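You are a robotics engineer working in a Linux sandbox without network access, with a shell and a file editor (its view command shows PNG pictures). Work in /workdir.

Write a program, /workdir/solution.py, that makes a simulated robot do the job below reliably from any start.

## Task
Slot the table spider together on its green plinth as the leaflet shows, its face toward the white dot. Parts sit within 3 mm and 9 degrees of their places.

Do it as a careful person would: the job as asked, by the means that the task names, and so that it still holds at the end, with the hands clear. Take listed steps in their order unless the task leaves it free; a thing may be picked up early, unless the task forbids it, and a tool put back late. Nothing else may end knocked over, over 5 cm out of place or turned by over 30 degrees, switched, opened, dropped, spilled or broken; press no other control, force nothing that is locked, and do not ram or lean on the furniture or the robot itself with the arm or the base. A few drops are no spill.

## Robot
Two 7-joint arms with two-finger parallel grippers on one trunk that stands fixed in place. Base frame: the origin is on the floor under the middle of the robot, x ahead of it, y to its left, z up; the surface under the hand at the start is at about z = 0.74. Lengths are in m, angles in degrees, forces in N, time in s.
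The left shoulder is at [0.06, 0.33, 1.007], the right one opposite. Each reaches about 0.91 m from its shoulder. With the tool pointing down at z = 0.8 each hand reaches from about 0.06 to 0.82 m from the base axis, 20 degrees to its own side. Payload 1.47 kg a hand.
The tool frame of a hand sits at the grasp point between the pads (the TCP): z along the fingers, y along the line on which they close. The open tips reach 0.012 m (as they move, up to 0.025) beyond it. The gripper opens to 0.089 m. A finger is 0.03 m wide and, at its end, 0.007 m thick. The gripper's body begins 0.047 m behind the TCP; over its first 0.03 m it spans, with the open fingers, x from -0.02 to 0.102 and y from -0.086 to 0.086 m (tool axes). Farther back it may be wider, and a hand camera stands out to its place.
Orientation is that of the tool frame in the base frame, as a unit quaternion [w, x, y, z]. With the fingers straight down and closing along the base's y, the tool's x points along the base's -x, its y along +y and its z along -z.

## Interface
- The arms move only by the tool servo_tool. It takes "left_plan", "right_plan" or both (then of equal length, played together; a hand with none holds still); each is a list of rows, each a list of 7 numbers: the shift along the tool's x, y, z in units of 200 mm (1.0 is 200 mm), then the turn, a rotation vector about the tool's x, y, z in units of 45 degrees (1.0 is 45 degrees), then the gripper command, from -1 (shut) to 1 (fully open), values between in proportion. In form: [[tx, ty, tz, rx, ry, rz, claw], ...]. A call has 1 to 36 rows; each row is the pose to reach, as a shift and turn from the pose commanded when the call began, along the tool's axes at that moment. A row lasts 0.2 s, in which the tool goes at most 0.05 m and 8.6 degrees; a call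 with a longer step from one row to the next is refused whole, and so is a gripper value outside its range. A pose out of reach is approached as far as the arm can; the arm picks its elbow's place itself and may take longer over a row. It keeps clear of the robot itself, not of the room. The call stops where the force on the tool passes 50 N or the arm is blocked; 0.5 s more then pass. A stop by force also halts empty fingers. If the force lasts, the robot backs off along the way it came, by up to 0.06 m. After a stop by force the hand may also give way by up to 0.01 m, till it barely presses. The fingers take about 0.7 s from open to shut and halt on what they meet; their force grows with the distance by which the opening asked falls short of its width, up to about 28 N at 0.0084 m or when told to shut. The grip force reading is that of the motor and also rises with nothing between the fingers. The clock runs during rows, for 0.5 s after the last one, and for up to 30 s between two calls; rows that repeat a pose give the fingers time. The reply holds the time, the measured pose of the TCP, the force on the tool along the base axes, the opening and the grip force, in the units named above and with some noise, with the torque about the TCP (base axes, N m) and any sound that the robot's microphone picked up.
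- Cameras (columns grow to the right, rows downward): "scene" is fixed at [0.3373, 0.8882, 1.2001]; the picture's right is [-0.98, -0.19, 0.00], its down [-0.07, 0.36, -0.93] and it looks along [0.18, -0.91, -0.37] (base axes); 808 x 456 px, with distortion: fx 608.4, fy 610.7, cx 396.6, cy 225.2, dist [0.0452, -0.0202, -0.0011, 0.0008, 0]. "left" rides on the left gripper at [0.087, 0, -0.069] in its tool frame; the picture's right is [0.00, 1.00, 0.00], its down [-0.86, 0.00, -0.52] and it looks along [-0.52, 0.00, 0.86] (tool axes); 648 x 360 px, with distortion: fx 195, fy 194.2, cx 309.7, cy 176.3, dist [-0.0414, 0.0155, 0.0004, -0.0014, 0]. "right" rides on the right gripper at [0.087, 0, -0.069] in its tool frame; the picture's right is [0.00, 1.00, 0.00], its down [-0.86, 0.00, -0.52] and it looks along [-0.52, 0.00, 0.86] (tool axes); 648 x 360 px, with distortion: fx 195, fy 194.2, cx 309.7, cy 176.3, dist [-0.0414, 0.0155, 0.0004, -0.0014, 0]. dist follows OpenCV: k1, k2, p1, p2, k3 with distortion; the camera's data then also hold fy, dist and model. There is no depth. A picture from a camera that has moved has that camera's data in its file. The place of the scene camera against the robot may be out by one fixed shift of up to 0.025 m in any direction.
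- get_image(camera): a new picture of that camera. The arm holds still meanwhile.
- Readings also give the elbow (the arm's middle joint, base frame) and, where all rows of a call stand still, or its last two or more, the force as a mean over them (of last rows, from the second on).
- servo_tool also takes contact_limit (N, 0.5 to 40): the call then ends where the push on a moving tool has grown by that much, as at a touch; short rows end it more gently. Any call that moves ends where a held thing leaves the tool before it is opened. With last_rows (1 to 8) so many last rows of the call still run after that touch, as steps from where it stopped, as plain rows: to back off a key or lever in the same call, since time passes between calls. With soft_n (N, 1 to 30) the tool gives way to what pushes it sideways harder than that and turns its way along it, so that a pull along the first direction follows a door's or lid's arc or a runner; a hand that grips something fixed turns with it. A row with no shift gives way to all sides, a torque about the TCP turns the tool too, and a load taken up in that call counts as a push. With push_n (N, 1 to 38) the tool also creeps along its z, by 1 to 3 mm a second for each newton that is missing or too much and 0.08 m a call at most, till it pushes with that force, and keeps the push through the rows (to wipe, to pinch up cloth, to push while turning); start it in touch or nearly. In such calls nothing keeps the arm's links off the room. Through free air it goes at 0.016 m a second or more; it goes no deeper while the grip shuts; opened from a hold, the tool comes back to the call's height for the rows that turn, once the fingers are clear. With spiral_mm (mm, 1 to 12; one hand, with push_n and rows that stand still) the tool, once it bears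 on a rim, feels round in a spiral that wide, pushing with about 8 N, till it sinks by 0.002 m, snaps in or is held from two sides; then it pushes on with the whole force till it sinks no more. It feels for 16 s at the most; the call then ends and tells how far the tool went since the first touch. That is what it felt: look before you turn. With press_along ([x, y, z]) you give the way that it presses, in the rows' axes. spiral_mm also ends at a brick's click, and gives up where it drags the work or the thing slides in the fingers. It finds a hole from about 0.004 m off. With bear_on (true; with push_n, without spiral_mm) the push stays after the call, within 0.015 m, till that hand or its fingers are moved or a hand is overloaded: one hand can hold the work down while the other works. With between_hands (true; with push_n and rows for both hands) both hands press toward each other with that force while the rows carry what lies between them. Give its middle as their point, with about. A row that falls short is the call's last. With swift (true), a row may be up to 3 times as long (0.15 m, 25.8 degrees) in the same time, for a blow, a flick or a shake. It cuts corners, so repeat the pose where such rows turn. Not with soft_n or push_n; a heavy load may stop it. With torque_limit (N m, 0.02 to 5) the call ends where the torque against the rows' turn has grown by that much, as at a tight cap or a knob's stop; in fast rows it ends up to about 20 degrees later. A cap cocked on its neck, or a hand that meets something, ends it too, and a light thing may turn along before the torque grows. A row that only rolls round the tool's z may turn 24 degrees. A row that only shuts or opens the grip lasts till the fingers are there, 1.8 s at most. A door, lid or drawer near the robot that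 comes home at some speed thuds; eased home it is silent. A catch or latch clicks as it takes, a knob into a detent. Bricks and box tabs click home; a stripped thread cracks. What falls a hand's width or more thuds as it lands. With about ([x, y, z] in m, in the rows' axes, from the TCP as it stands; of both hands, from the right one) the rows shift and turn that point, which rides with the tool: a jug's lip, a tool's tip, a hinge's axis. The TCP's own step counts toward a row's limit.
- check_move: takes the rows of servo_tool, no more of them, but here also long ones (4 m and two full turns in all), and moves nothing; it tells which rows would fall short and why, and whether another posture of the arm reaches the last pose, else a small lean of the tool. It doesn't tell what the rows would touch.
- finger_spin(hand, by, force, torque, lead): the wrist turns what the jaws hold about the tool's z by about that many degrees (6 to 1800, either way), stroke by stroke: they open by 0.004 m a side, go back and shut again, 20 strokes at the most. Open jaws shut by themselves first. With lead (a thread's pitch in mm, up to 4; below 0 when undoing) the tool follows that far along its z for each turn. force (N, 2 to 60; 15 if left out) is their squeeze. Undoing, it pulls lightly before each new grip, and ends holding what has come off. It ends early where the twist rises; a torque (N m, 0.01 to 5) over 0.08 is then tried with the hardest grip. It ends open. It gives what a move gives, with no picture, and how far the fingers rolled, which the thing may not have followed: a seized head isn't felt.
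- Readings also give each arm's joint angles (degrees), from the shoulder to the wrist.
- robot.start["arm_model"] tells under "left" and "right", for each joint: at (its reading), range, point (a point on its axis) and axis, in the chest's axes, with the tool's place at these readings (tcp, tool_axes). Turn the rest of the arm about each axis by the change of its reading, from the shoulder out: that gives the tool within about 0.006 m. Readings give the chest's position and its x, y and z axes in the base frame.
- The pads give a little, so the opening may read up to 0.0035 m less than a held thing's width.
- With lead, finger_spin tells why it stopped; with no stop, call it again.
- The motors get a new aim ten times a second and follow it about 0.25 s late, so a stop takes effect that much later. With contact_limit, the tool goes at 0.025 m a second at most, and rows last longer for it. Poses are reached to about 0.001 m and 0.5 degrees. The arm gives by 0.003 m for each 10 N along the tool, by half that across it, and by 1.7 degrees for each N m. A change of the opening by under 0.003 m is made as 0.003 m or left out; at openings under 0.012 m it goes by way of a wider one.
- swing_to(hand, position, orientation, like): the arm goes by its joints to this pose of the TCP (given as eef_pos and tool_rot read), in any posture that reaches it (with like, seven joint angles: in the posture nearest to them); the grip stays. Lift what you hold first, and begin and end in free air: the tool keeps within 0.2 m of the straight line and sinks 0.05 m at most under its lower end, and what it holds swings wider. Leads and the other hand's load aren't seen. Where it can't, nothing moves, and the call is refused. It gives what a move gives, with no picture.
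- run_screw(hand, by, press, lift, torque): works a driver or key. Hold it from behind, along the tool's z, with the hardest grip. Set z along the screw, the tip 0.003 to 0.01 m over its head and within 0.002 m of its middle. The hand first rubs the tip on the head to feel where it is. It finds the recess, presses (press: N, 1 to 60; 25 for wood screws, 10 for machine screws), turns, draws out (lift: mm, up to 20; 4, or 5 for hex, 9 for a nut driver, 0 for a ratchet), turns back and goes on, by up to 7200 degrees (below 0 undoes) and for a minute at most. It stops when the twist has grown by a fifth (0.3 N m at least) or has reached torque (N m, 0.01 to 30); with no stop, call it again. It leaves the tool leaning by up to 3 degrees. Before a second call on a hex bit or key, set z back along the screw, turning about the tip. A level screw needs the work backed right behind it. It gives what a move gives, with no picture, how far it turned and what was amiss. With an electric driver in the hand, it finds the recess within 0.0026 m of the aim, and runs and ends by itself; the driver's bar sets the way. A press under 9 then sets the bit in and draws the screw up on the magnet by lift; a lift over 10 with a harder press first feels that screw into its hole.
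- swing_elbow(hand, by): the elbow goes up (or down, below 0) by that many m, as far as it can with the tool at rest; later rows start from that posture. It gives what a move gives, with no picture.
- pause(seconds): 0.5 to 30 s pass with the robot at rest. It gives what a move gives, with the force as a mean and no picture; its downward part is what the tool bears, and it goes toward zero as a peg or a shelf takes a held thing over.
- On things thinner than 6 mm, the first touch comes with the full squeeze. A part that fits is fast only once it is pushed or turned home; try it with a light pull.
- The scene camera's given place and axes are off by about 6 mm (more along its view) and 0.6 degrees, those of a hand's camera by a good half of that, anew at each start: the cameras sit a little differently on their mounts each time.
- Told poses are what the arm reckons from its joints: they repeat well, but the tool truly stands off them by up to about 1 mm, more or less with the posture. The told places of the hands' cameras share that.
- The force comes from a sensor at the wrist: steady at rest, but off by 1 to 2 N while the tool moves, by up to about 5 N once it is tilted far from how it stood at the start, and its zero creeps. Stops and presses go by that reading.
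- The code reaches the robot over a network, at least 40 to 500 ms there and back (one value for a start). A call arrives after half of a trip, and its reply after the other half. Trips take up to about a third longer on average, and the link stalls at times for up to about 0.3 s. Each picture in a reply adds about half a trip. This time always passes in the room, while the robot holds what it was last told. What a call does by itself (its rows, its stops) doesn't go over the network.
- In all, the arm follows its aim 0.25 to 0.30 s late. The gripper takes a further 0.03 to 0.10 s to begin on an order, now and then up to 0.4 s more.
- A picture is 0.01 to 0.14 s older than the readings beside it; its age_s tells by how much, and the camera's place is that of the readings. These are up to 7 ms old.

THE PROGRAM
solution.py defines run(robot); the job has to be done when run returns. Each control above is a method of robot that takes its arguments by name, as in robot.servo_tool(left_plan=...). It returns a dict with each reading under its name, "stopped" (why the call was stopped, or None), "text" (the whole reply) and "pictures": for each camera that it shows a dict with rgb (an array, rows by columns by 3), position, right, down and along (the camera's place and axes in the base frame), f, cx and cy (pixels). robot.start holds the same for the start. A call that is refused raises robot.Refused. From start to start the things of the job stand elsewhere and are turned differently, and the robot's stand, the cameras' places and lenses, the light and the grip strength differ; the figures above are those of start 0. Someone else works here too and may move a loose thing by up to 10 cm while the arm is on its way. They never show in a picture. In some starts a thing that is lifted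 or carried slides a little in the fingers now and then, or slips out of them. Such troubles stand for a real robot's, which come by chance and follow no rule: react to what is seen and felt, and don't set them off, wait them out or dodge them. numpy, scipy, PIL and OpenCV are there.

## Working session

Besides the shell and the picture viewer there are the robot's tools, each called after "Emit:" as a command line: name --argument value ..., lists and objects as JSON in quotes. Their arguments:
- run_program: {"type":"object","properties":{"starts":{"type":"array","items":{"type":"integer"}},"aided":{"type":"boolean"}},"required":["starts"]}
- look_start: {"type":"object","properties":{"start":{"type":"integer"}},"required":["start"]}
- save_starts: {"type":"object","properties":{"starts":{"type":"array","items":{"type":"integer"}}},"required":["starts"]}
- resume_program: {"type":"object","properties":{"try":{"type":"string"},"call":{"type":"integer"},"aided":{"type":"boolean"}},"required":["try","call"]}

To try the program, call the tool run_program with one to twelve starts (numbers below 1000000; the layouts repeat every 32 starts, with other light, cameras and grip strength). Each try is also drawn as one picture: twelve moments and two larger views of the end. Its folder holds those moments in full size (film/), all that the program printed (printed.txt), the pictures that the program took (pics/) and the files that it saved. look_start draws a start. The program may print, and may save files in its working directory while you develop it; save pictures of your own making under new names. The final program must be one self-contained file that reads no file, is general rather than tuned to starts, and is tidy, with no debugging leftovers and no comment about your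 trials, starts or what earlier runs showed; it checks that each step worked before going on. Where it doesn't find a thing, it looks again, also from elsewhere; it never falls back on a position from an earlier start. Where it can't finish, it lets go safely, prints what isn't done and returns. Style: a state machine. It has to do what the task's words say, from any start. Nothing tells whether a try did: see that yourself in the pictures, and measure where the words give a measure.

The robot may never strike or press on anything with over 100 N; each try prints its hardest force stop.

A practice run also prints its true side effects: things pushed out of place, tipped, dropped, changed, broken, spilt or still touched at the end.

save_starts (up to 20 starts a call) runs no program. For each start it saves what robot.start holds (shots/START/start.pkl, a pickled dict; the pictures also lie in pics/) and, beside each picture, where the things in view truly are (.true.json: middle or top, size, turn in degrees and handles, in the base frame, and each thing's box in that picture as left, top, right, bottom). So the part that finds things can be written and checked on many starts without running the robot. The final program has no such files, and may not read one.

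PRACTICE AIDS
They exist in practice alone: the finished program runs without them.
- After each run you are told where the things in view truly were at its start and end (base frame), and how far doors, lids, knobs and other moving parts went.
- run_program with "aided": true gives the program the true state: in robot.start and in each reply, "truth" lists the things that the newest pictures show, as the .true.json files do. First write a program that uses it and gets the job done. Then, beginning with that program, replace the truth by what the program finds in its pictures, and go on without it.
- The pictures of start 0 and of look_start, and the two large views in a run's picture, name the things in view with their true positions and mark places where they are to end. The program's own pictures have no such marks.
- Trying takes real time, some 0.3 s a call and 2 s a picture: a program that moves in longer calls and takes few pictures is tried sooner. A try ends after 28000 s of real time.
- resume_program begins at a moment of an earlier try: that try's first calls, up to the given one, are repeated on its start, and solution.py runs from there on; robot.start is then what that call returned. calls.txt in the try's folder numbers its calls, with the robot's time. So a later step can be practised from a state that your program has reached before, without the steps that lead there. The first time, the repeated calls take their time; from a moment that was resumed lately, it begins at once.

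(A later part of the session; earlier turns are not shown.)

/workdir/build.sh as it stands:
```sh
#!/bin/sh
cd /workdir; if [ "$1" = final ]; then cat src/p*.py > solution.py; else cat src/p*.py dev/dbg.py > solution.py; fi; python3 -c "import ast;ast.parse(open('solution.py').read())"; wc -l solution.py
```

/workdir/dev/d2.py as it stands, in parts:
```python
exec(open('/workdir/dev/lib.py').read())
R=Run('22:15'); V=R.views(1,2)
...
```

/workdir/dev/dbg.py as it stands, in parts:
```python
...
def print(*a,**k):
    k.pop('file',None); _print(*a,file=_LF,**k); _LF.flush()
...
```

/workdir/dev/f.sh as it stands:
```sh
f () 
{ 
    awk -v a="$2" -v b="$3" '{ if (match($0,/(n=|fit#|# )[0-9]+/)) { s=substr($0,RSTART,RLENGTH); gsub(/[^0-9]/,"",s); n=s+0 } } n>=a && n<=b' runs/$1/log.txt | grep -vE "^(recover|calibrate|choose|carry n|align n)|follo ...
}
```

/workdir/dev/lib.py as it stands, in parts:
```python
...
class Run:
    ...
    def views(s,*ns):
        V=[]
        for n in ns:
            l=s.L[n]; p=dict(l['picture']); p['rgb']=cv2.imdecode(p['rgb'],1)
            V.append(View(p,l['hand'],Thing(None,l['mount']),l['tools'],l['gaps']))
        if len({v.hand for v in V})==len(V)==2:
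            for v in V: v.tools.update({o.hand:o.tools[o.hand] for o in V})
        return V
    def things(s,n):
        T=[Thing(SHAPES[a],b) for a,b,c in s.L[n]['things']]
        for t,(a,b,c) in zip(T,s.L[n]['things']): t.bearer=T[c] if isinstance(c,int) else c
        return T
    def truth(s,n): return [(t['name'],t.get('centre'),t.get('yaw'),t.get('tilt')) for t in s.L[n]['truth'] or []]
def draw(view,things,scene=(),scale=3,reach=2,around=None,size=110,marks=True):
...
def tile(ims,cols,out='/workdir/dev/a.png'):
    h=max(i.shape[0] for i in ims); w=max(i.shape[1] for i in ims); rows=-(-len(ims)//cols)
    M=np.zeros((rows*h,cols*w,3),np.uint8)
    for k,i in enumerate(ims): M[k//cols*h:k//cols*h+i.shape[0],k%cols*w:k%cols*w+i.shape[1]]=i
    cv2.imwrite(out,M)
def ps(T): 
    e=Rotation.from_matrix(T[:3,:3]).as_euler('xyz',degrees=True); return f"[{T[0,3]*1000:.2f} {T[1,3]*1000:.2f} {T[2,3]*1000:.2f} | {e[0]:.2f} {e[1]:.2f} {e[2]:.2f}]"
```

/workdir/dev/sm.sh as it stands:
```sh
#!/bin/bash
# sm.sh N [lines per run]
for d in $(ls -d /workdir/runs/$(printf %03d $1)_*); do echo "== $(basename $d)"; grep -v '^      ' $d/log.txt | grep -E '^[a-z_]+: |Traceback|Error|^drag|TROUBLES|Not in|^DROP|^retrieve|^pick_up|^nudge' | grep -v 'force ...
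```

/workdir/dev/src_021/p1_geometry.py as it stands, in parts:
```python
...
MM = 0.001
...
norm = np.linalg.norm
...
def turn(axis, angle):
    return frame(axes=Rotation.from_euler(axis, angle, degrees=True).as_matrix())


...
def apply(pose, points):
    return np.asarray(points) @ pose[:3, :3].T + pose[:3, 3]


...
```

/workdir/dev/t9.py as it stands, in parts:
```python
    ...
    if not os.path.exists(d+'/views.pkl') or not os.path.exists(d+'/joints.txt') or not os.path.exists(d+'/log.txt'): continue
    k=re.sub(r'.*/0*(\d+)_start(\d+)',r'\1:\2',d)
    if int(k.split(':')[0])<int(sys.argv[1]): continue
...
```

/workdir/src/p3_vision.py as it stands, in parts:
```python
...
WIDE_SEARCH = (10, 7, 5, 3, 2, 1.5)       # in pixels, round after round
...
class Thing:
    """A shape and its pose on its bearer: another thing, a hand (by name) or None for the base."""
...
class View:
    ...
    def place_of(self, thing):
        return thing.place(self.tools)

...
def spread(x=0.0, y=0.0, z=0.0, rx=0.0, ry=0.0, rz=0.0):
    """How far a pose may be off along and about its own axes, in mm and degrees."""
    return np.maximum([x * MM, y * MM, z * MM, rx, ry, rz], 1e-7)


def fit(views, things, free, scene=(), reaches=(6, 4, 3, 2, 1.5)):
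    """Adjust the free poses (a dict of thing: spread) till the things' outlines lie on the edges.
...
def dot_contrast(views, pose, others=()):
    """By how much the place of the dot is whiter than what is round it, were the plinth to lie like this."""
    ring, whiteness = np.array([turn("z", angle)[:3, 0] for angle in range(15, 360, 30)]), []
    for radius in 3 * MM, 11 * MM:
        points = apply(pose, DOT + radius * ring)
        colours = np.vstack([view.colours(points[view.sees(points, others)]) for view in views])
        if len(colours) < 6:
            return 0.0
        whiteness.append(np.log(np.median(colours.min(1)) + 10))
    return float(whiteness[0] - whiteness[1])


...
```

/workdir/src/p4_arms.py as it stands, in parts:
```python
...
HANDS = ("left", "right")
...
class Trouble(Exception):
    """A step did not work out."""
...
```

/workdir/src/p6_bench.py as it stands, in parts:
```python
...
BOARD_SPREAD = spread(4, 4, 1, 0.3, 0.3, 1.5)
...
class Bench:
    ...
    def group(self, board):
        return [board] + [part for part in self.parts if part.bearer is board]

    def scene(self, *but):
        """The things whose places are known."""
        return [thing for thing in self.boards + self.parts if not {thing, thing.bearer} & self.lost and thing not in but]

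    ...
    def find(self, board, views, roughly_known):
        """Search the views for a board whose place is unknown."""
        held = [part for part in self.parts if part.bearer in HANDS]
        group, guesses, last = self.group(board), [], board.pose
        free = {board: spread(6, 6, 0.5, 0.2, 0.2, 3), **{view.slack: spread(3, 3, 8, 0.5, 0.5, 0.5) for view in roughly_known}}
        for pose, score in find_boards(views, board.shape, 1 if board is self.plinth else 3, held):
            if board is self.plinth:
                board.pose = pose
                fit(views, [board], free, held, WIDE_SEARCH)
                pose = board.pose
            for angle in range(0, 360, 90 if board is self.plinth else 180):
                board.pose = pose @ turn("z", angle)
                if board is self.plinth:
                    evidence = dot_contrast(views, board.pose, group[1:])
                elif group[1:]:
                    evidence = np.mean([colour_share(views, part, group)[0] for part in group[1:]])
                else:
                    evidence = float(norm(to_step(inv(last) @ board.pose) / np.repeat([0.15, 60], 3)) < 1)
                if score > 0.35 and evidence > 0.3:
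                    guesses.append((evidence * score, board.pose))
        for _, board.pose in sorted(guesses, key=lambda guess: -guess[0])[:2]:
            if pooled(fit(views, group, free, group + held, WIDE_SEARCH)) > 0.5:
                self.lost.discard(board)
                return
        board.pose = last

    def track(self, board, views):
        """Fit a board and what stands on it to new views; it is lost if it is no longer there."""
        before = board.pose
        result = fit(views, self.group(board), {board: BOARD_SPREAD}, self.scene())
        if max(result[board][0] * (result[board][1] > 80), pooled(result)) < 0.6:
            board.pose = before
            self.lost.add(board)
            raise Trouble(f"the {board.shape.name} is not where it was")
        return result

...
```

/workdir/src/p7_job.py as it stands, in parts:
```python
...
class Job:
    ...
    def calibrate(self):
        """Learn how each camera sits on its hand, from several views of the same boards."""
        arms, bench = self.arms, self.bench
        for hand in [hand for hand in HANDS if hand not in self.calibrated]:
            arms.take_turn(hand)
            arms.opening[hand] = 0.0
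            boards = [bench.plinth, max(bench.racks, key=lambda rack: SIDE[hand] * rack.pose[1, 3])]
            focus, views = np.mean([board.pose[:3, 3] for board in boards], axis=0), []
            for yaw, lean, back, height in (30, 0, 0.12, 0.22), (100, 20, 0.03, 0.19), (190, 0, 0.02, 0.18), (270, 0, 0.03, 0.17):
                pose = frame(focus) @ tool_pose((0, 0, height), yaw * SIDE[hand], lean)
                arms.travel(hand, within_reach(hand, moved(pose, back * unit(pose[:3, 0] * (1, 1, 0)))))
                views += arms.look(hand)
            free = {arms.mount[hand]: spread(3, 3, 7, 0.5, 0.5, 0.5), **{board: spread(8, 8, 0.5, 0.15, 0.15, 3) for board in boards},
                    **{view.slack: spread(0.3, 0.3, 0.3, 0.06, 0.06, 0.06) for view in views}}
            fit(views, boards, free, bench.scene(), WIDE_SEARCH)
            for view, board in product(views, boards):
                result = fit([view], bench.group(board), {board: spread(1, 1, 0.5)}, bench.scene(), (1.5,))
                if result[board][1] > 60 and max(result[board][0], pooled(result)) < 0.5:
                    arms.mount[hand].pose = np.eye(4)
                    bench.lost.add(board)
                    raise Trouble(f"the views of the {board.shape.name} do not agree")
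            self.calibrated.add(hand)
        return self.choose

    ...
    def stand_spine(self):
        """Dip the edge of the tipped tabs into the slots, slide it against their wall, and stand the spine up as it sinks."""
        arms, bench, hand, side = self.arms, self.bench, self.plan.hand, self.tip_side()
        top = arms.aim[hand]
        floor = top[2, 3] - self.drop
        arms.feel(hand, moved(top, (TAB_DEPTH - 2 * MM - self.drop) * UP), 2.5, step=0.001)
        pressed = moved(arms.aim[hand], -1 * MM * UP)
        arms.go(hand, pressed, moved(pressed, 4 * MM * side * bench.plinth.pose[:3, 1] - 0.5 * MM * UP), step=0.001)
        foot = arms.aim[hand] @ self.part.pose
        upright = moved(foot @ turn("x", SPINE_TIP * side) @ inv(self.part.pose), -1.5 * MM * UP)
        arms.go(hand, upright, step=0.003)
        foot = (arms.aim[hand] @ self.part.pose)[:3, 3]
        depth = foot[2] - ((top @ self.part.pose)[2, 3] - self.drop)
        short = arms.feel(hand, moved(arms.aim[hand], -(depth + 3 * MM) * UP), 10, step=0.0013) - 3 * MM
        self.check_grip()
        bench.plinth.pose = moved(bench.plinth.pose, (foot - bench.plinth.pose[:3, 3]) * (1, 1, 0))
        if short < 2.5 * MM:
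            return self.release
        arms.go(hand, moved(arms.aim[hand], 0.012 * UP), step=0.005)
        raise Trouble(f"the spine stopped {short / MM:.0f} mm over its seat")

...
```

View /workdir/dev/a.png

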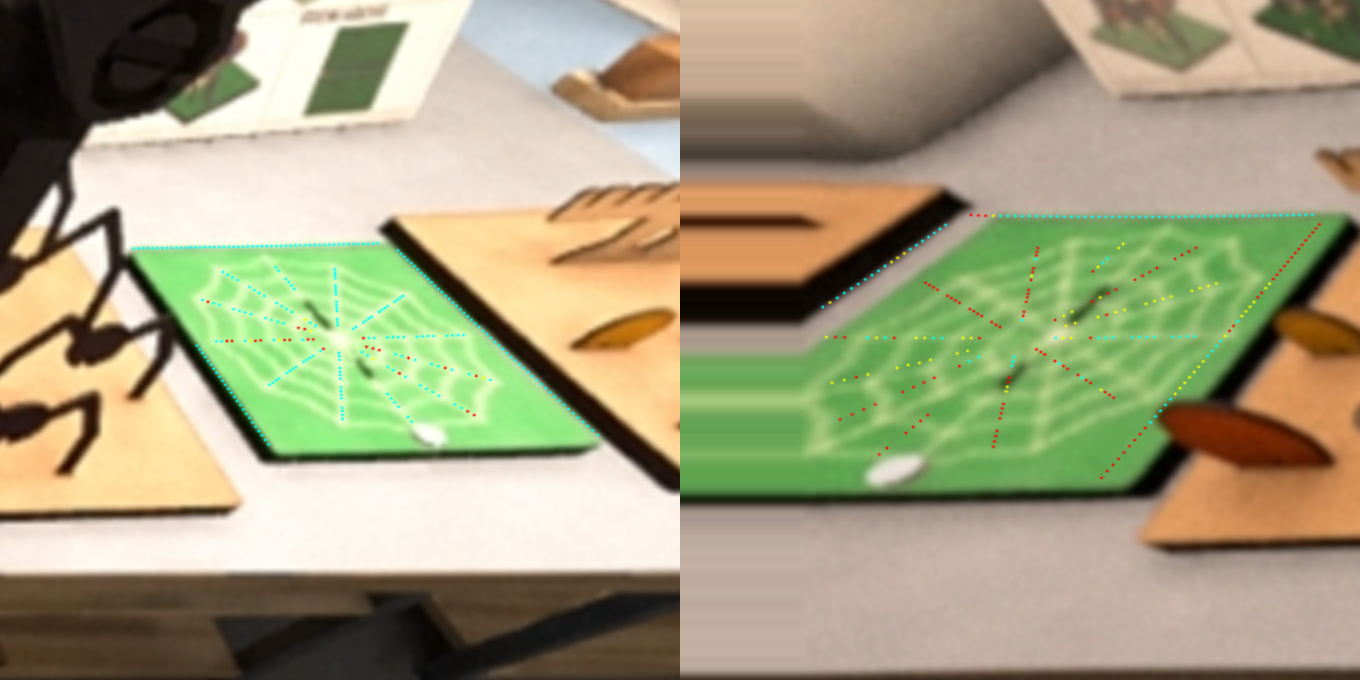

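```bash
cd /workdir && python3 - <<'E'
p='src/p6_bench.py'; s=open(p).read()
s=s.replace("""            if board is self.plinth:
                board.pose = pose
                fit(views, [board], free, held, WIDE_SEARCH)
                pose = board.pose
""","")
s=s.replace("evidence = dot_contrast(views, board.pose, group[1:])","evidence = 1 + (board.pose[:3, 0] @ last[:3, 0] > 0.7)")
s=s.replace('''    def track(self, board, views):''','''    def turn_to_dot(self, views):
        """Turn the square plinth's frame by quarter turns till it agrees with the white dot."""
        poses = [self.plinth.pose @ turn("z", angle) for angle in range(0, 360, 90)]
        contrasts = np.array([dot_contrast(views, pose, self.scene(self.plinth)) for pose in poses])
        if contrasts.max() < np.sort(contrasts)[-2] + 0.15:
            raise Trouble("cannot make out the white dot")
        self.plinth.pose = poses[contrasts.argmax()]

    def track(self, board, views):''')
open(p,'w').write(s)
p='src/p7_job.py'; s=open(p).read()
s=s.replace("""            self.calibrated.add(hand)
""","""            bench.turn_to_dot(views)
            self.calibrated.add(hand)
""")
s=s.replace("pressed, 4 * MM * side","pressed, 3.5 * MM * side").replace("        floor = top[2, 3] - self.drop\n","")
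open(p,'w').write(s)
E
cat > dev/d3.py <<'E'
exec(open('/workdir/dev/lib.py').read())
import re,os
for d in sorted(glob.glob('runs/02*_start*')):
    k=re.sub(r'.*/0*(\d+)_start(\d+)',r'\1:\2',d); R=Run(k); ns=sorted(R.L); out=k
    for a in (2,6):
        T=R.things(ns[a+4]); V=R.views(*ns[a:a+4]); m=[R.L[n]['mount'] for n in ns[10:] if R.L[n]['hand']==V[0].hand][0]
        for v in V: v.mount=Thing(None,m)
        out+=str(np.round([dot_contrast(V,T[0].pose@turn('z',x),T[1:]) for x in range(0,360,90)],2))
    print(out)
E
python3 dev/d3.py
```

```text
20:1[0.58 0.15 0.19 0.24][0.55 0.19 0.18 0.08]
20:2[0.64 0.1  0.17 0.26][0.79 0.28 0.16 0.04]
20:6[0.71 0.13 0.18 0.19][0.67 0.27 0.2  0.06]
20:9[0.45 0.13 0.16 0.19][0.63 0.29 0.17 0.05]
21:11[0.55 0.12 0.21 0.21][0.82 0.32 0.15 0.07]
21:14[0.63 0.11 0.19 0.21][0.53 0.23 0.15 0.11]
21:15[0.16 0.27 0.53 0.11][0.17 0.13 0.7  0.24]
21:2[0.65 0.13 0.18 0.27][0.8  0.31 0.19 0.06]
21:4[0.72 0.11 0.16 0.26][0.62 0.27 0.21 0.08]
21:8[0.56 0.24 0.21 0.08][0.68 0.14 0.21 0.24]
22:15[0.16 0.26 0.54 0.1 ][0.18 0.09 0.7  0.22]
22:2[0.64 0.12 0.19 0.28][0.77 0.31 0.2  0.04]
```

```bash
cd /workdir && sed -i 's/for radius in 3 \* MM, 11 \* MM:/for radius in 5 * MM, 11 * MM:/; s/np.log(np.median(colours.min(1)) + 10)/np.log(np.percentile(colours.min(1), 30) + 10)/' src/p3_vision.py && python3 dev/d3.py && ./build.sh
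```

```text
20:1[0.55 0.06 0.05 0.06][0.61 0.08 0.02 0.  ]
20:2[ 0.72  0.06 -0.    0.05][ 0.84  0.03  0.02 -0.01]
20:6[0.75 0.03 0.05 0.08][0.74 0.07 0.06 0.02]
20:9[0.52 0.07 0.03 0.04][0.69 0.12 0.03 0.  ]
21:11[0.54 0.05 0.03 0.09][ 0.88  0.05  0.01 -0.01]
21:14[0.65 0.05 0.02 0.05][ 0.54  0.14  0.02 -0.01]
21:15[0.04 0.05 0.59 0.06][0.03 0.03 0.72 0.12]
21:2[0.7  0.05 0.01 0.07][0.83 0.04 0.02 0.  ]
21:4[0.82 0.04 0.01 0.04][ 0.64  0.14  0.04 -0.02]
21:8[ 0.6   0.08  0.07 -0.01][0.69 0.05 0.01 0.03]
22:15[0.03 0.05 0.59 0.07][-0.    0.    0.74  0.09]
22:2[0.7  0.06 0.01 0.06][ 0.83  0.05  0.03 -0.01]
1882 solution.py
```

Emit:
run_program --starts '[8,11,14,15]' --aided true

```text
start 8: the program ran to its end; ended at 748 s after 378 calls; force stops 0; side effects: none; picture: runs/023_start8/film.png
truly, at the start (base frame, m): web plinth middle [0.677, -0.151, 0.747], turned 83.0 degrees; spider spine middle [0.766, -0.424, 0.78], turned -88.0 degrees; spider face middle [0.592, -0.434, 0.771], turned -88.0 degrees; short leg pair middle [0.564, 0.165, 0.786], turned -89.0 degrees; long leg pair middle [0.7, 0.127, 0.799], turned -89.0 degrees; long leg pair middle [0.78, 0.129, 0.799], turned -89.0 degrees; short leg pair middle [0.631, 0.086, 0.786], turned -89.0 degrees; small body disc middle [0.594, -0.514, 0.765], turned -88.0 degrees; medium body disc middle [0.589, -0.349, 0.773], turned -88.0 degrees; large body disc middle [0.671, -0.422, 0.78], turned -88.0 degrees; medium body disc middle [0.674, -0.517, 0.773], turned -88.0 degrees; small body disc middle [0.669, -0.337, 0.765], turned -88.0 degrees
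truly, at the end (base frame, m): web plinth middle [0.679, -0.15, 0.747], turned 83.0 degrees; spider spine middle [0.678, -0.15, 0.78], turned 174.0 degrees; spider face middle [0.768, -0.161, 0.821], turned -97.0 degrees; short leg pair middle [0.748, -0.158, 0.796], turned -98.0 degrees; long leg pair middle [0.709, -0.153, 0.809], turned -96.0 degrees; long leg pair middle [0.728, -0.156, 0.809], turned -96.0 degrees; short leg pair middle [0.689, -0.151, 0.796], turned -96.0 degrees; small body disc middle [0.59, -0.14, 0.811], turned -96.0 degrees; medium body disc middle [0.609, -0.142, 0.817], turned -96.0 degrees; large body disc middle [0.629, -0.144, 0.822], turned -96.0 degrees; medium body disc middle [0.649, -0.147, 0.817], turned -96.0 degrees; small body disc middle [0.669, -0.149, 0.811], turned -96.0 degrees; disc rack middle [0.691, -0.426, 0.746], turned -88.0 degrees; leg rack middle [0.668, 0.127, 0.746], turned -88.0 degrees
TROUBLES 2 seated 11

start 11: the program ran to its end; ended at 1615 s after 670 calls; force stops 0; side effects: none; picture: runs/023_start11/film.png
truly, at the start (base frame, m): web plinth middle [0.742, -0.094, 0.747], turned -83.0 degrees; spider spine middle [0.763, -0.375, 0.78], turned -90.0 degrees; spider face middle [0.588, -0.379, 0.771], turned -90.0 degrees; short leg pair middle [0.54, 0.232, 0.786], turned -90.0 degrees; long leg pair middle [0.676, 0.193, 0.799], turned -90.0 degrees; long leg pair middle [0.756, 0.193, 0.799], turned -90.0 degrees; short leg pair middle [0.606, 0.152, 0.786], turned -90.0 degrees; small body disc middle [0.588, -0.459, 0.765], turned -90.0 degrees; medium body disc middle [0.588, -0.294, 0.773], turned -90.0 degrees; large body disc middle [0.668, -0.369,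 0.78], turned -90.0 degrees; medium body disc middle [0.668, -0.464, 0.773], turned -90.0 degrees; small body disc middle [0.668, -0.284, 0.765], turned -90.0 degrees; leg rack middle [0.656, 0.193, 0.746], turned -90.0 degrees; disc rack middle [0.688, -0.374, 0.746], turned -90.0 degrees
truly, at the end (base frame, m): web plinth middle [0.613, -0.096, 0.747], turned -83.0 degrees; spider spine middle [0.61, -0.057, 0.769], turned 7.0 degrees; spider face middle [0.588, -0.379, 0.771], turned -90.0 degrees; short leg pair middle [0.54, 0.232, 0.786], turned -90.0 degrees; long leg pair middle [0.676, 0.193, 0.799], turned -90.0 degrees; long leg pair middle [0.756, 0.193, 0.799], turned -90.0 degrees; short leg pair middle [0.606, 0.152, 0.786], turned -90.0 degrees; small body disc middle [0.695, -0.018, 0.783], turned -83.0 degrees; medium body disc middle [0.675, -0.015, 0.785], turned -83.0 degrees; large body disc middle [0.655, -0.012, 0.789], turned -82.0 degrees; medium body disc middle [0.635, -0.02, 0.785], turned -83.0 degrees; small body disc middle [0.669, -0.285, 0.755], turned 45.0 degrees; disc rack middle [0.688, -0.374, 0.746], turned -90.0 degrees; leg rack middle [0.656, 0.193, 0.746], turned -90.0 degrees
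TROUBLES 38 seated 0

start 14: the program ran to its end; ended at 653 s after 332 calls; force stops 0; side effects: none; picture: runs/023_start14/film.png
truly, at the start (base frame, m): web plinth middle [0.665, 0.003, 0.747], turned -86.0 degrees; spider spine middle [0.71, -0.265, 0.78], turned -90.0 degrees; spider face middle [0.535, -0.27, 0.771], turned -90.0 degrees; short leg pair middle [0.527, 0.323, 0.786], turned -89.0 degrees; long leg pair middle [0.663, 0.286, 0.799], turned -89.0 degrees; long leg pair middle [0.743, 0.287, 0.799], turned -89.0 degrees; short leg pair middle [0.593, 0.244, 0.786], turned -89.0 degrees; small body disc middle [0.535, -0.35, 0.765], turned -90.0 degrees; medium body disc middle [0.535, -0.185, 0.773], turned -90.0 degrees; large body disc middle [0.615, -0.26, 0.78], turned -90.0 degrees; medium body disc middle [0.615, -0.355, 0.773], turned -90.0 degrees; small body disc middle [0.615, -0.175, 0.765], turned -90.0 degrees; disc rack middle [0.635, -0.265, 0.746], turned -90.0 degrees; leg rack middle [0.643, 0.285, 0.746], turned -89.0 degrees
truly, at the end (base frame, m): web plinth middle [0.671, 0.003, 0.747], turned -86.0 degrees; spider spine middle [0.672, 0.003, 0.78], turned 4.0 degrees; spider face middle [0.582, -0.004, 0.821], turned -86.0 degrees; short leg pair middle [0.602, -0.002, 0.796], turned -87.0 degrees; long leg pair middle [0.642, 0.001, 0.809], turned -86.0 degrees; long leg pair middle [0.622, -0.001, 0.809], turned -86.0 degrees; short leg pair middle [0.662, 0.002, 0.796], turned -86.0 degrees; small body disc middle [0.761, 0.009, 0.811], turned -86.0 degrees; medium body disc middle [0.741, 0.008, 0.817], turned -86.0 degrees; large body disc middle [0.722, 0.006, 0.822], turned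 -86.0 degrees; medium body disc middle [0.702, 0.005, 0.817], turned -86.0 degrees; small body disc middle [0.682, 0.003, 0.811], turned -86.0 degrees; leg rack middle [0.643, 0.285, 0.746], turned -89.0 degrees; disc rack middle [0.635, -0.265, 0.746], turned -90.0 degrees; red flat plug middle [0.74, -0.474, 0.745], turned -180.0 degrees
TROUBLES 0 seated 11

start 15: the program ran to its end; ended at 875 s after 451 calls; force stops 0; side effects: none; picture: runs/023_start15/film.png
truly, at the start (base frame, m): web plinth middle [0.694, -0.015, 0.747], turned -88.0 degrees; spider spine middle [0.779, -0.277, 0.78], turned -88.0 degrees; spider face middle [0.604, -0.287, 0.771], turned -88.0 degrees; short leg pair middle [0.562, 0.308, 0.786], turned -88.0 degrees; long leg pair middle [0.699, 0.272, 0.799], turned -88.0 degrees; long leg pair middle [0.779, 0.275, 0.799], turned -88.0 degrees; short leg pair middle [0.63, 0.23, 0.786], turned -88.0 degrees; small body disc middle [0.607, -0.367, 0.765], turned -88.0 degrees; medium body disc middle [0.601, -0.202, 0.773], turned -88.0 degrees; large body disc middle [0.684, -0.274, 0.78], turned -88.0 degrees; medium body disc middle [0.687, -0.369, 0.773], turned -88.0 degrees; small body disc middle [0.681, -0.19, 0.765], turned -88.0 degrees; white flat plug middle [0.79, -0.734, 0.745], turned -180.0 degrees; red lead middle [0.81, -0.589, 0.742]
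truly, at the end (base frame, m): web plinth middle [0.706, -0.016, 0.747], turned -88.0 degrees; spider spine middle [0.707, -0.016, 0.78], turned 2.0 degrees; spider face middle [0.617, -0.018, 0.821], turned -88.0 degrees; short leg pair middle [0.637, -0.018, 0.796], turned -89.0 degrees; long leg pair middle [0.677, -0.016, 0.809], turned -88.0 degrees; long leg pair middle [0.657, -0.017, 0.809], turned -88.0 degrees; short leg pair middle [0.697, -0.016, 0.796], turned -88.0 degrees; small body disc middle [0.796, -0.013, 0.811], turned -88.0 degrees; medium body disc middle [0.777, -0.014, 0.817], turned -88.0 degrees; large body disc middle [0.757, -0.014, 0.822], turned -88.0 degrees; medium body disc middle [0.737, -0.015, 0.817], turned 92.0 degrees; small body disc middle [0.717, -0.015, 0.811], turned 92.0 degrees; leg rack middle [0.667, 0.272, 0.746], turned -88.0 degrees; disc rack middle [0.686, -0.279, 0.746], turned -88.0 degrees
TROUBLES 3 seated 11
```

```bash
cd /workdir && bash dev/sm.sh 23 14; for r in 023_start8 023_start11 023_start14 023_start15; do echo == $r; awk '/^seat n|^stand_spine n/{printf "\n%s %s %s:", $2,$4,$5} /^      @/{gsub(/ +/," "); printf " %s", $0} /^seat:|^stand_spine:/{printf " STOP"}' runs/$r/log.txt | sed -E 's/ @ [0-9]+//g; s/F \[[^]]*\]//g; s/  +/ /g' | cut -c1-170; done
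```

```text
== 023_start11
drag n=48 small disc ('plinth', ([-0.14, 0. , 0. ])) 
seat: the small disc stopped 14 mm over its seat
carry: SLIP right row 5
retrieve n=180 medium disc ('[661.2 -466.5 754.8 | -90.0 0.0 114.5]' true [0.634, -0.479, 0.755], -65.0, 90)]) 
pick_up n=180 medium disc right w59.9 play 12 tilt 0 then hand_over 
hand_over: SLIP right row 27
retrieve n=202 medium disc ('[594.0 -194.3 753.7 | -90.0 -0.0 -94.2]' true [0.623, -0.197, 0.754], -94.0, 90)]) 
pick_up n=202 medium disc right w59.9 play 12 tilt 0 then hand_over 
seat: the small disc stopped 17 mm over its seat
align: the spine no longer stands in the plinth
search: cannot find the spine
   (x3)
Not in place: spine, small disc, medium disc, large disc, medium disc, small disc, short leg pair, long leg pair, long leg pair, short leg pair, face
TROUBLES 38 seated 0 cpu 420
== 023_start14
drag n=47 small disc ('plinth', ([-0.07, 0. , 0. ])) 
TROUBLES 0 seated 11 cpu 67
== 023_start15
drag n=23 spine ('disc rack', ([-0.02, 0. , 0. ])) 
drag n=60 small disc ('plinth', ([-0.09, 0. , 0. ])) 
carry: SLIP right row 5
retrieve n=169 medium disc ('[659.9 -370.1 755.2 | 90.0 0.0 -87.2]' true [0.63, -0.371, 0.755], -88.0, 90)]) 
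pick_up n=169 medium disc right w59.9 play 12 tilt 0 then hand_over 
hand_over: SLIP right row 28
retrieve n=191 medium disc ('[592.1 -103.1 754.1 | 90.0 0.0 -160.7]' true [0.582, -0.075, 0.754], -161.0, 90)]) 
pick_up n=191 medium disc left w59.9 play 12 tilt 0 then hand_over 
carry: SLIP right row 5
retrieve n=251 small disc ('[684.2 -191.3 755.2 | -90.0 -0.0 -51.0]' true [0.701, -0.178, 0.755], -53.0, 90)]) 
pick_up n=251 small disc right w41.9 play 12 tilt 0 then hand_over 
drag n=340 long leg pair ('leg rack', ([-0.02, 0. , 0. ])) 
TROUBLES 3 seated 11 cpu 119
== 023_start8
drag n=52 small disc ('plinth', ([-0.1 , 0.02, 0. ])) 
verify: the medium disc does not sit right
retrieve n=186 medium disc ('[546.0 -128.6 787.9 | 0.3 0.7 -97.5]' true [0.546, -0.129, 0.817], -97.0, 0)]) 
verify: the small disc does not sit right
retrieve n=224 small disc ('[565.2 -132.2 791.2 | 0.7 -2.8 -98.1]' true [0.565, -0.131, 0.811], -97.0, 0)]) 
drag n=270 long leg pair ('leg rack', ([-0.02, 0. , 0. ])) 
TROUBLES 2 seated 11 cpu 96
== 023_start8

n=43 spine : [-0.8 -2.3 7.7] [-15.3 -0.3 0.3] [-0.1 -0.1 7. ] [-15.5 -0.3 0.3] [-0.2 1.8 4.6] [-0.3 -0.1 0.5] [-0.7 1.3 -0.1] [-0.1 -0.1 0.2] 
n=80 small disc: [-0.5 -0.3 0.4] [ 0.1 -0.3 0.1] 
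n=103 medium disc: [-0. -0.2 0.2] [-0.1 -0. 0.2] 
n=129 large disc: [-0.2 0. -0.6] [0.1 0.1 0.4] 
n=167 medium disc: [-0.5 0.2 -0.5] [ 0.1 0.1 -0.2] 
n=205 small disc: [-0.8 -0. 0.8] [ 0. -0.1 0. ] 
n=241 short leg: [ 0.2 -0.2 0.7] [ 0.3 -0. -0.2] 
n=264 long leg: [0.4 0.2 0.2] [ 0.3 -0.1 -0.2] 
n=301 long leg: [ 0.9 -0. 0.1] [-0.2 0. -0.4] 
n=324 short leg: [ 0.2 -0.4 -1.7] [0. 0.4 0. ] 
n=348 face : [-0.7 0. -0.7] [0.2 0.1 0.4] 
== 023_start11

n=39 spine : [0.7 2.4 7.6] [15. -0.3 0.3] [ 0.5 -0.5 6.5] [15.3 -0.3 0.5] [ 0.1 -0.9 3.2] [ 0.3 -0.4 0. ] [ 0.7 -0.9 0. ] [ 0.3 -0.4 0. ] 
n=82 small disc: [-0.6 0.8 14.4] [-0. 0. 0.1] [-0.5 -0.9 27.9] [-0. 0. 0.] STOP
n=94 small disc: [-0.2 0.1 0.2] [ 0. 0. -0.1] 
n=120 medium disc: [-0.5 0.8 0.6] [-0.2 -0.2 -0.2] 
n=152 large disc: [-0.7 0.7 0. ] [0. 0.2 0. ] 
n=232 medium disc: [ 0.7 0.3 -0.1] [-0.4 0.2 -0.1] 
n=272 small disc: [-1.5 0.3 16.8] [-0.1 0.4 0.1] [ 0.9 -0.8 27.3] [ 0.4 -0.5 0.6] STOP
== 023_start14

n=38 spine : [0.8 1.7 7.7] [14.9 0.1 0.2] [ 0.1 -0.9 7. ] [15.3 0.2 0.1] [-0.1 -2.3 4.9] [-0.3 0.1 -0.2] [ 0.8 -1.7 0.2] [-0. -0. -0.2] 
n=77 small disc: [0.1 1. 0.5] [-0.1 -0.2 -0. ] 
n=100 medium disc: [-0.3 0. 0.5] [0.4 0.2 0.5] 
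n=126 large disc: [0. 0.6 0.4] [0.1 0.2 0.3] 
n=152 medium disc: [-0.1 0.4 0.5] [-0.1 -0.1 0.2] 
n=175 small disc: [-0.2 -0.1 0.8] [ 0.4 -0. 0.2] 
n=200 short leg: [ 0.3 -0.1 1.8] [ 0.1 -0.5 -0.1] 
n=223 long leg: [0.7 0.1 1.7] [-0.1 -0.2 -0.1] 
n=252 long leg: [ 0.6 -0.2 0.1] [ 0.2 -0.4 0.2] 
n=275 short leg: [ 0.1 -0.1 0.6] [-0.5 -0.1 -0.1] 
n=302 face : [-0.6 0.2 -1. ] [0. 0.2 0.2] 
== 023_start15

n=51 spine : [0.4 1.4 7.5] [14.6 0.1 -0.1] [0.2 0. 6.4] [15. 0.1 0.1] [ 0.2 -2.7 4.9] [-0.1 0. -0. ] [ 0.2 -2.2 0. ] [-0.1 0.1 -0. ] 
n=94 small disc: [0.1 0.9 0.1] [ 0.1 0.4 -0.4] 
n=118 medium disc: [0.3 0.6 0.6] [ 0.5 -0.2 0.3] 
n=141 large disc: [-0. 0.5 0.2] [0.4 0.1 0.1] 
n=223 medium disc: [ 0.1 -0.1 -0.1] [-0.3 0.1 0.2] 
n=285 small disc: [-0.6 -0.6 0.4] [ 0.1 -0.3 -0.2] 
n=311 short leg: [0.1 0.2 1.1] [ 0. -0. -0.] 
n=334 long leg: [0.2 0.2 1.4] [ 0.1 -0.1 -0.1] 
n=368 long leg: [-0.2 0.5 -0.2] [ 0.4 -0.1 -0.2] 
n=394 short leg: [0.4 0.1 3.9] [-0.1 0.3 0.2] 
n=422 face : [-0.3 0. -1. ] [-0. 0.2 0.1] 
```

```bash
cd /workdir && . dev/f.sh; f 023_start11 70 96 | grep -v "follow_s" | cut -c1-150; f 023_start11 255 285; cat > dev/t7.py <<'E'
exec(open('/workdir/dev/lib.py').read())
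ims=[]
for a in sys.argv[1:]:
    k,n=a.rsplit(':',1); n=int(n)
    R=Run(k); V=R.views(n-1,n); T=R.things(n); later=[j for j in sorted(R.L) if j>n]
    held=[t for t in T if t.bearer in HANDS][0]; t2=R.things(later[0])[T.index(held)]
    if t2.bearer in HANDS: held.pose=t2.pose
    G=[T[0]]+[t for t in T if t.bearer is T[0]]
    fit([V[0]],G,{T[0]:BOARD_SPREAD},T); fit([V[1]],G,{V[1].slack:spread(2,2,2,.5,.5,.5)},T)
    tr=[t for t in R.truth(n) if t[1] and norm(np.subtract(t[1],apply(V[0].place_of(held),held.shape.middle)))<0.01]
    print(a,ps(held.pose),apply(V[0].place_of(held),held.shape.middle),tr)
    for w in V: ims.append(draw(w,G[1:]+[held],T,scale=5,around=held,size=90))
tile(ims,4)
E
python3 dev/t7.py 23:11:79 23:11:82 23:11:266 23:11:272
```

```text
 fit#73 track r 0.97 plinth[-0.2 -0.1 0.3 | -0.0 -0.0 -0.0]
 fit#73 measure r+l 0.96 small:0.84/135 plinth[-0.0 0.0 -0.0 | -0.0 -0.0 -0.0]  small disc[-0.1 0.0 0.1 | 0.1 -0.0 0.1]
 fit#76 track r 0.97 plinth[0.1 0.0 -0.1 | -0.0 0.0 0.0]
 fit#76 measure r+l 0.87 small:0.87/134 small disc[-0.5 0.0 0.9 | 0.1 -0.0 0.1]
 fit#76 measure r+l 0.95 small:0.85/134 plinth[-0.0 0.0 -0.0 | -0.0 -0.0 -0.0]  small disc[-0.0 0.0 0.0 | 0.1 -0.0 0.1]
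 fit#79 track r 0.97 plinth[-0.3 0.1 -0.1 | -0.0 0.0 0.0]
 fit#79 measure r+l 0.85 small:0.85/136 small disc[0.1 -0.0 -0.6 | 0.0 -0.0 0.1]
 fit#79 measure r+l 0.96 small:0.85/136 plinth[-0.0 0.0 -0.0 | -0.0 -0.0 -0.0]  small disc[0.0 0.0 0.0 | 0.0 -0.0 0.1]
 fit#82 track r 0.97 plinth[0.1 -0.1 -0.0 | 0.0 -0.0 -0.0]
 fit#82 measure r+l 0.84 small:0.84/136 small disc[0.1 0.0 0.1 | 0.0 -0.0 0.1]
 fit#82 measure r+l 0.96 small:0.85/136 plinth[-0.0 0.0 -0.0 | 0.0 -0.0 -0.0]  small disc[0.0 0.0 -0.0 | 0.0 -0.0 0.1]
seat n=82 t=139.9 small disc 
 # 83 servo_tool right [704.9 -85.4 860.2] [1.0, 0.2, 1.6] 0.0039 row 16 
 @ 83 [-0.6 0.8 14.4] [-0. 0. 0.1] F [-0.08 1.02 1.6 ]
 @ 84 [-0.5 -0.9 27.9] [-0. 0. 0.] F [-0.2 0.02 -0.1 ]
seat: the small disc stopped 14 mm over its seat
 fit#87 track r 0.98 plinth[0.2 -0.1 -0.2 | 0.1 0.0 -0.0]
 fit#91 track r 0.97 plinth[-0.2 0.2 0.2 | 0.0 0.0 0.0]
 fit#91 measure r+l 0.96 small:0.94/137 plinth[-0.0 0.0 -0.0 | -0.0 0.0 0.0]  small disc[-0.0 0.0 0.0 | -0.0 -0.0 -0.0]
 fit#94 track r 0.98 plinth[-0.1 0.0 -0.3 | -0.0 -0.0 0.0]
 fit#94 measure r+l 0.94 small:0.94/135 small disc[0.1 0.0 0.2 | 0.0 -0.0 0.1]
 fit#94 measure r+l 0.96 small:0.94/135 plinth[-0.0 0.0 -0.0 | -0.0 -0.0 0.0]  small disc[0.0 0.0 0.0 | 0.0 -0.0 0.0]
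seat n=94 t=163.2 small disc 
 @ 95 [-0.2 0.1 0.2] [ 0. 0. -0.1] F [0.13 0.28 1.6 ]
release n=95 t=169.0 small disc 
 fit#257 track r 0.97 plinth[0.1 -0.1 0.3 | -0.0 -0.0 0.0]
 fit#257 measure r+l 0.81 small:0.81/128 small disc[-0.9 -0.0 -1.3 | 0.0 -0.0 0.1]
 fit#260 track r 0.96 plinth[0.0 0.0 -0.1 | 0.0 -0.0 -0.1]
 fit#260 measure r+l 0.92 small:0.88/129 plinth[0.0 0.0 -0.0 | -0.0 -0.0 0.0]  small disc[0.1 0.0 0.1 | 0.0 -0.0 0.0]
 fit#263 track r 0.98 plinth[0.1 0.2 -0.1 | -0.0 0.0 0.0]
 fit#263 measure r+l 0.79 small:0.79/130 small disc[-1.2 -0.0 -1.1 | 0.0 -0.0 0.0]
 fit#266 track r 0.96 plinth[-0.1 -0.1 -0.1 | 0.0 -0.0 -0.0]
 fit#266 measure r+l 0.91 mediu:0.69/252 small:0.88/128 plinth[0.0 0.0 -0.0 | -0.0 -0.0 -0.0]  small disc[0.1 0.0 0.1 | 0.0 0.0 0.0]
 fit#269 track r 0.97 plinth[0.1 0.1 0.2 | -0.0 0.0 0.0]
 fit#269 measure r+l 0.83 small:0.83/129 small disc[-0.9 -0.0 -0.7 | -0.0 -0.0 0.0]
 fit#269 measure r+l 0.92 small:0.82/129 plinth[-0.0 0.0 0.0 | 0.0 -0.0 -0.0]  small disc[-0.0 -0.0 0.0 | -0.0 -0.0 0.0]
 fit#272 track r 0.98 plinth[-0.0 -0.1 -0.1 | -0.0 -0.0 -0.0]
 fit#272 measure r+l 0.82 small:0.82/130 small disc[-0.2 -0.0 0.1 | -0.0 -0.0 0.0]
 fit#272 measure r+l 0.92 mediu:0.68/173 small:0.81/130 plinth[0.0 -0.0 0.0 | 0.0 -0.0 -0.0]  small disc[0.0 -0.0 0.0 | -0.0 -0.0 0.0]
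seat n=272 t=514.1 small disc 
 # 273 servo_tool right [624.8 -89.3 859.5] [0.7, 1.6, 0.6] 0.0039 row 12 
 @ 273 [-1.5 0.3 16.8] [-0.1 0.4 0.1] F [-1.51 0.88 0.6 ]
 @ 274 [ 0.9 -0.8 27.3] [ 0.4 -0.5 0.6] F [-0.45 0.46 -0.1 ]
seat: the small disc stopped 17 mm over its seat
 fit#277 track r 0.29 spine:0.16/469 large:0.20/143 mediu:0.13/146 mediu:0.14/156 small:0.02/90 plinth[-0.9 -1.5 -0.1 | -0.1 -0.4 0.0]
 fit#281 track r 0.29 spine:0.15/467 large:0.16/143 mediu:0.19/135 mediu:0.10/158 small:0.01/86 plinth[0.2 -0.2 -0.2 | -0.0 0.2 0.0]
align: the spine no longer stands in the plinth
lay_down n=282 t=532.8 small disc 
23:11:79 [1.42 0.39 55.49 | -179.25 5.43 -0.96] [ 0.7032 -0.0834  0.8395] [('small body disc', [0.704, -0.084, 0.838], -84.0, 6)]
23:11:82 [1.54 0.36 55.43 | -179.22 5.45 -1.07] [ 0.7036 -0.0828  0.8394] [('small body disc', [0.704, -0.083, 0.838], -84.0, 6)]
23:11:266 [-0.67 0.38 51.76 | -179.17 -3.88 -1.01] [ 0.6257 -0.0938  0.8918] [('small body disc', [0.626, -0.093, 0.891], -84.0, 4)]
23:11:272 [-1.74 0.44 52.30 | -179.20 -3.80 -1.04] [ 0.6239 -0.0924  0.8385] [('small body disc', [0.624, -0.093, 0.838], -84.0, 4)]
```

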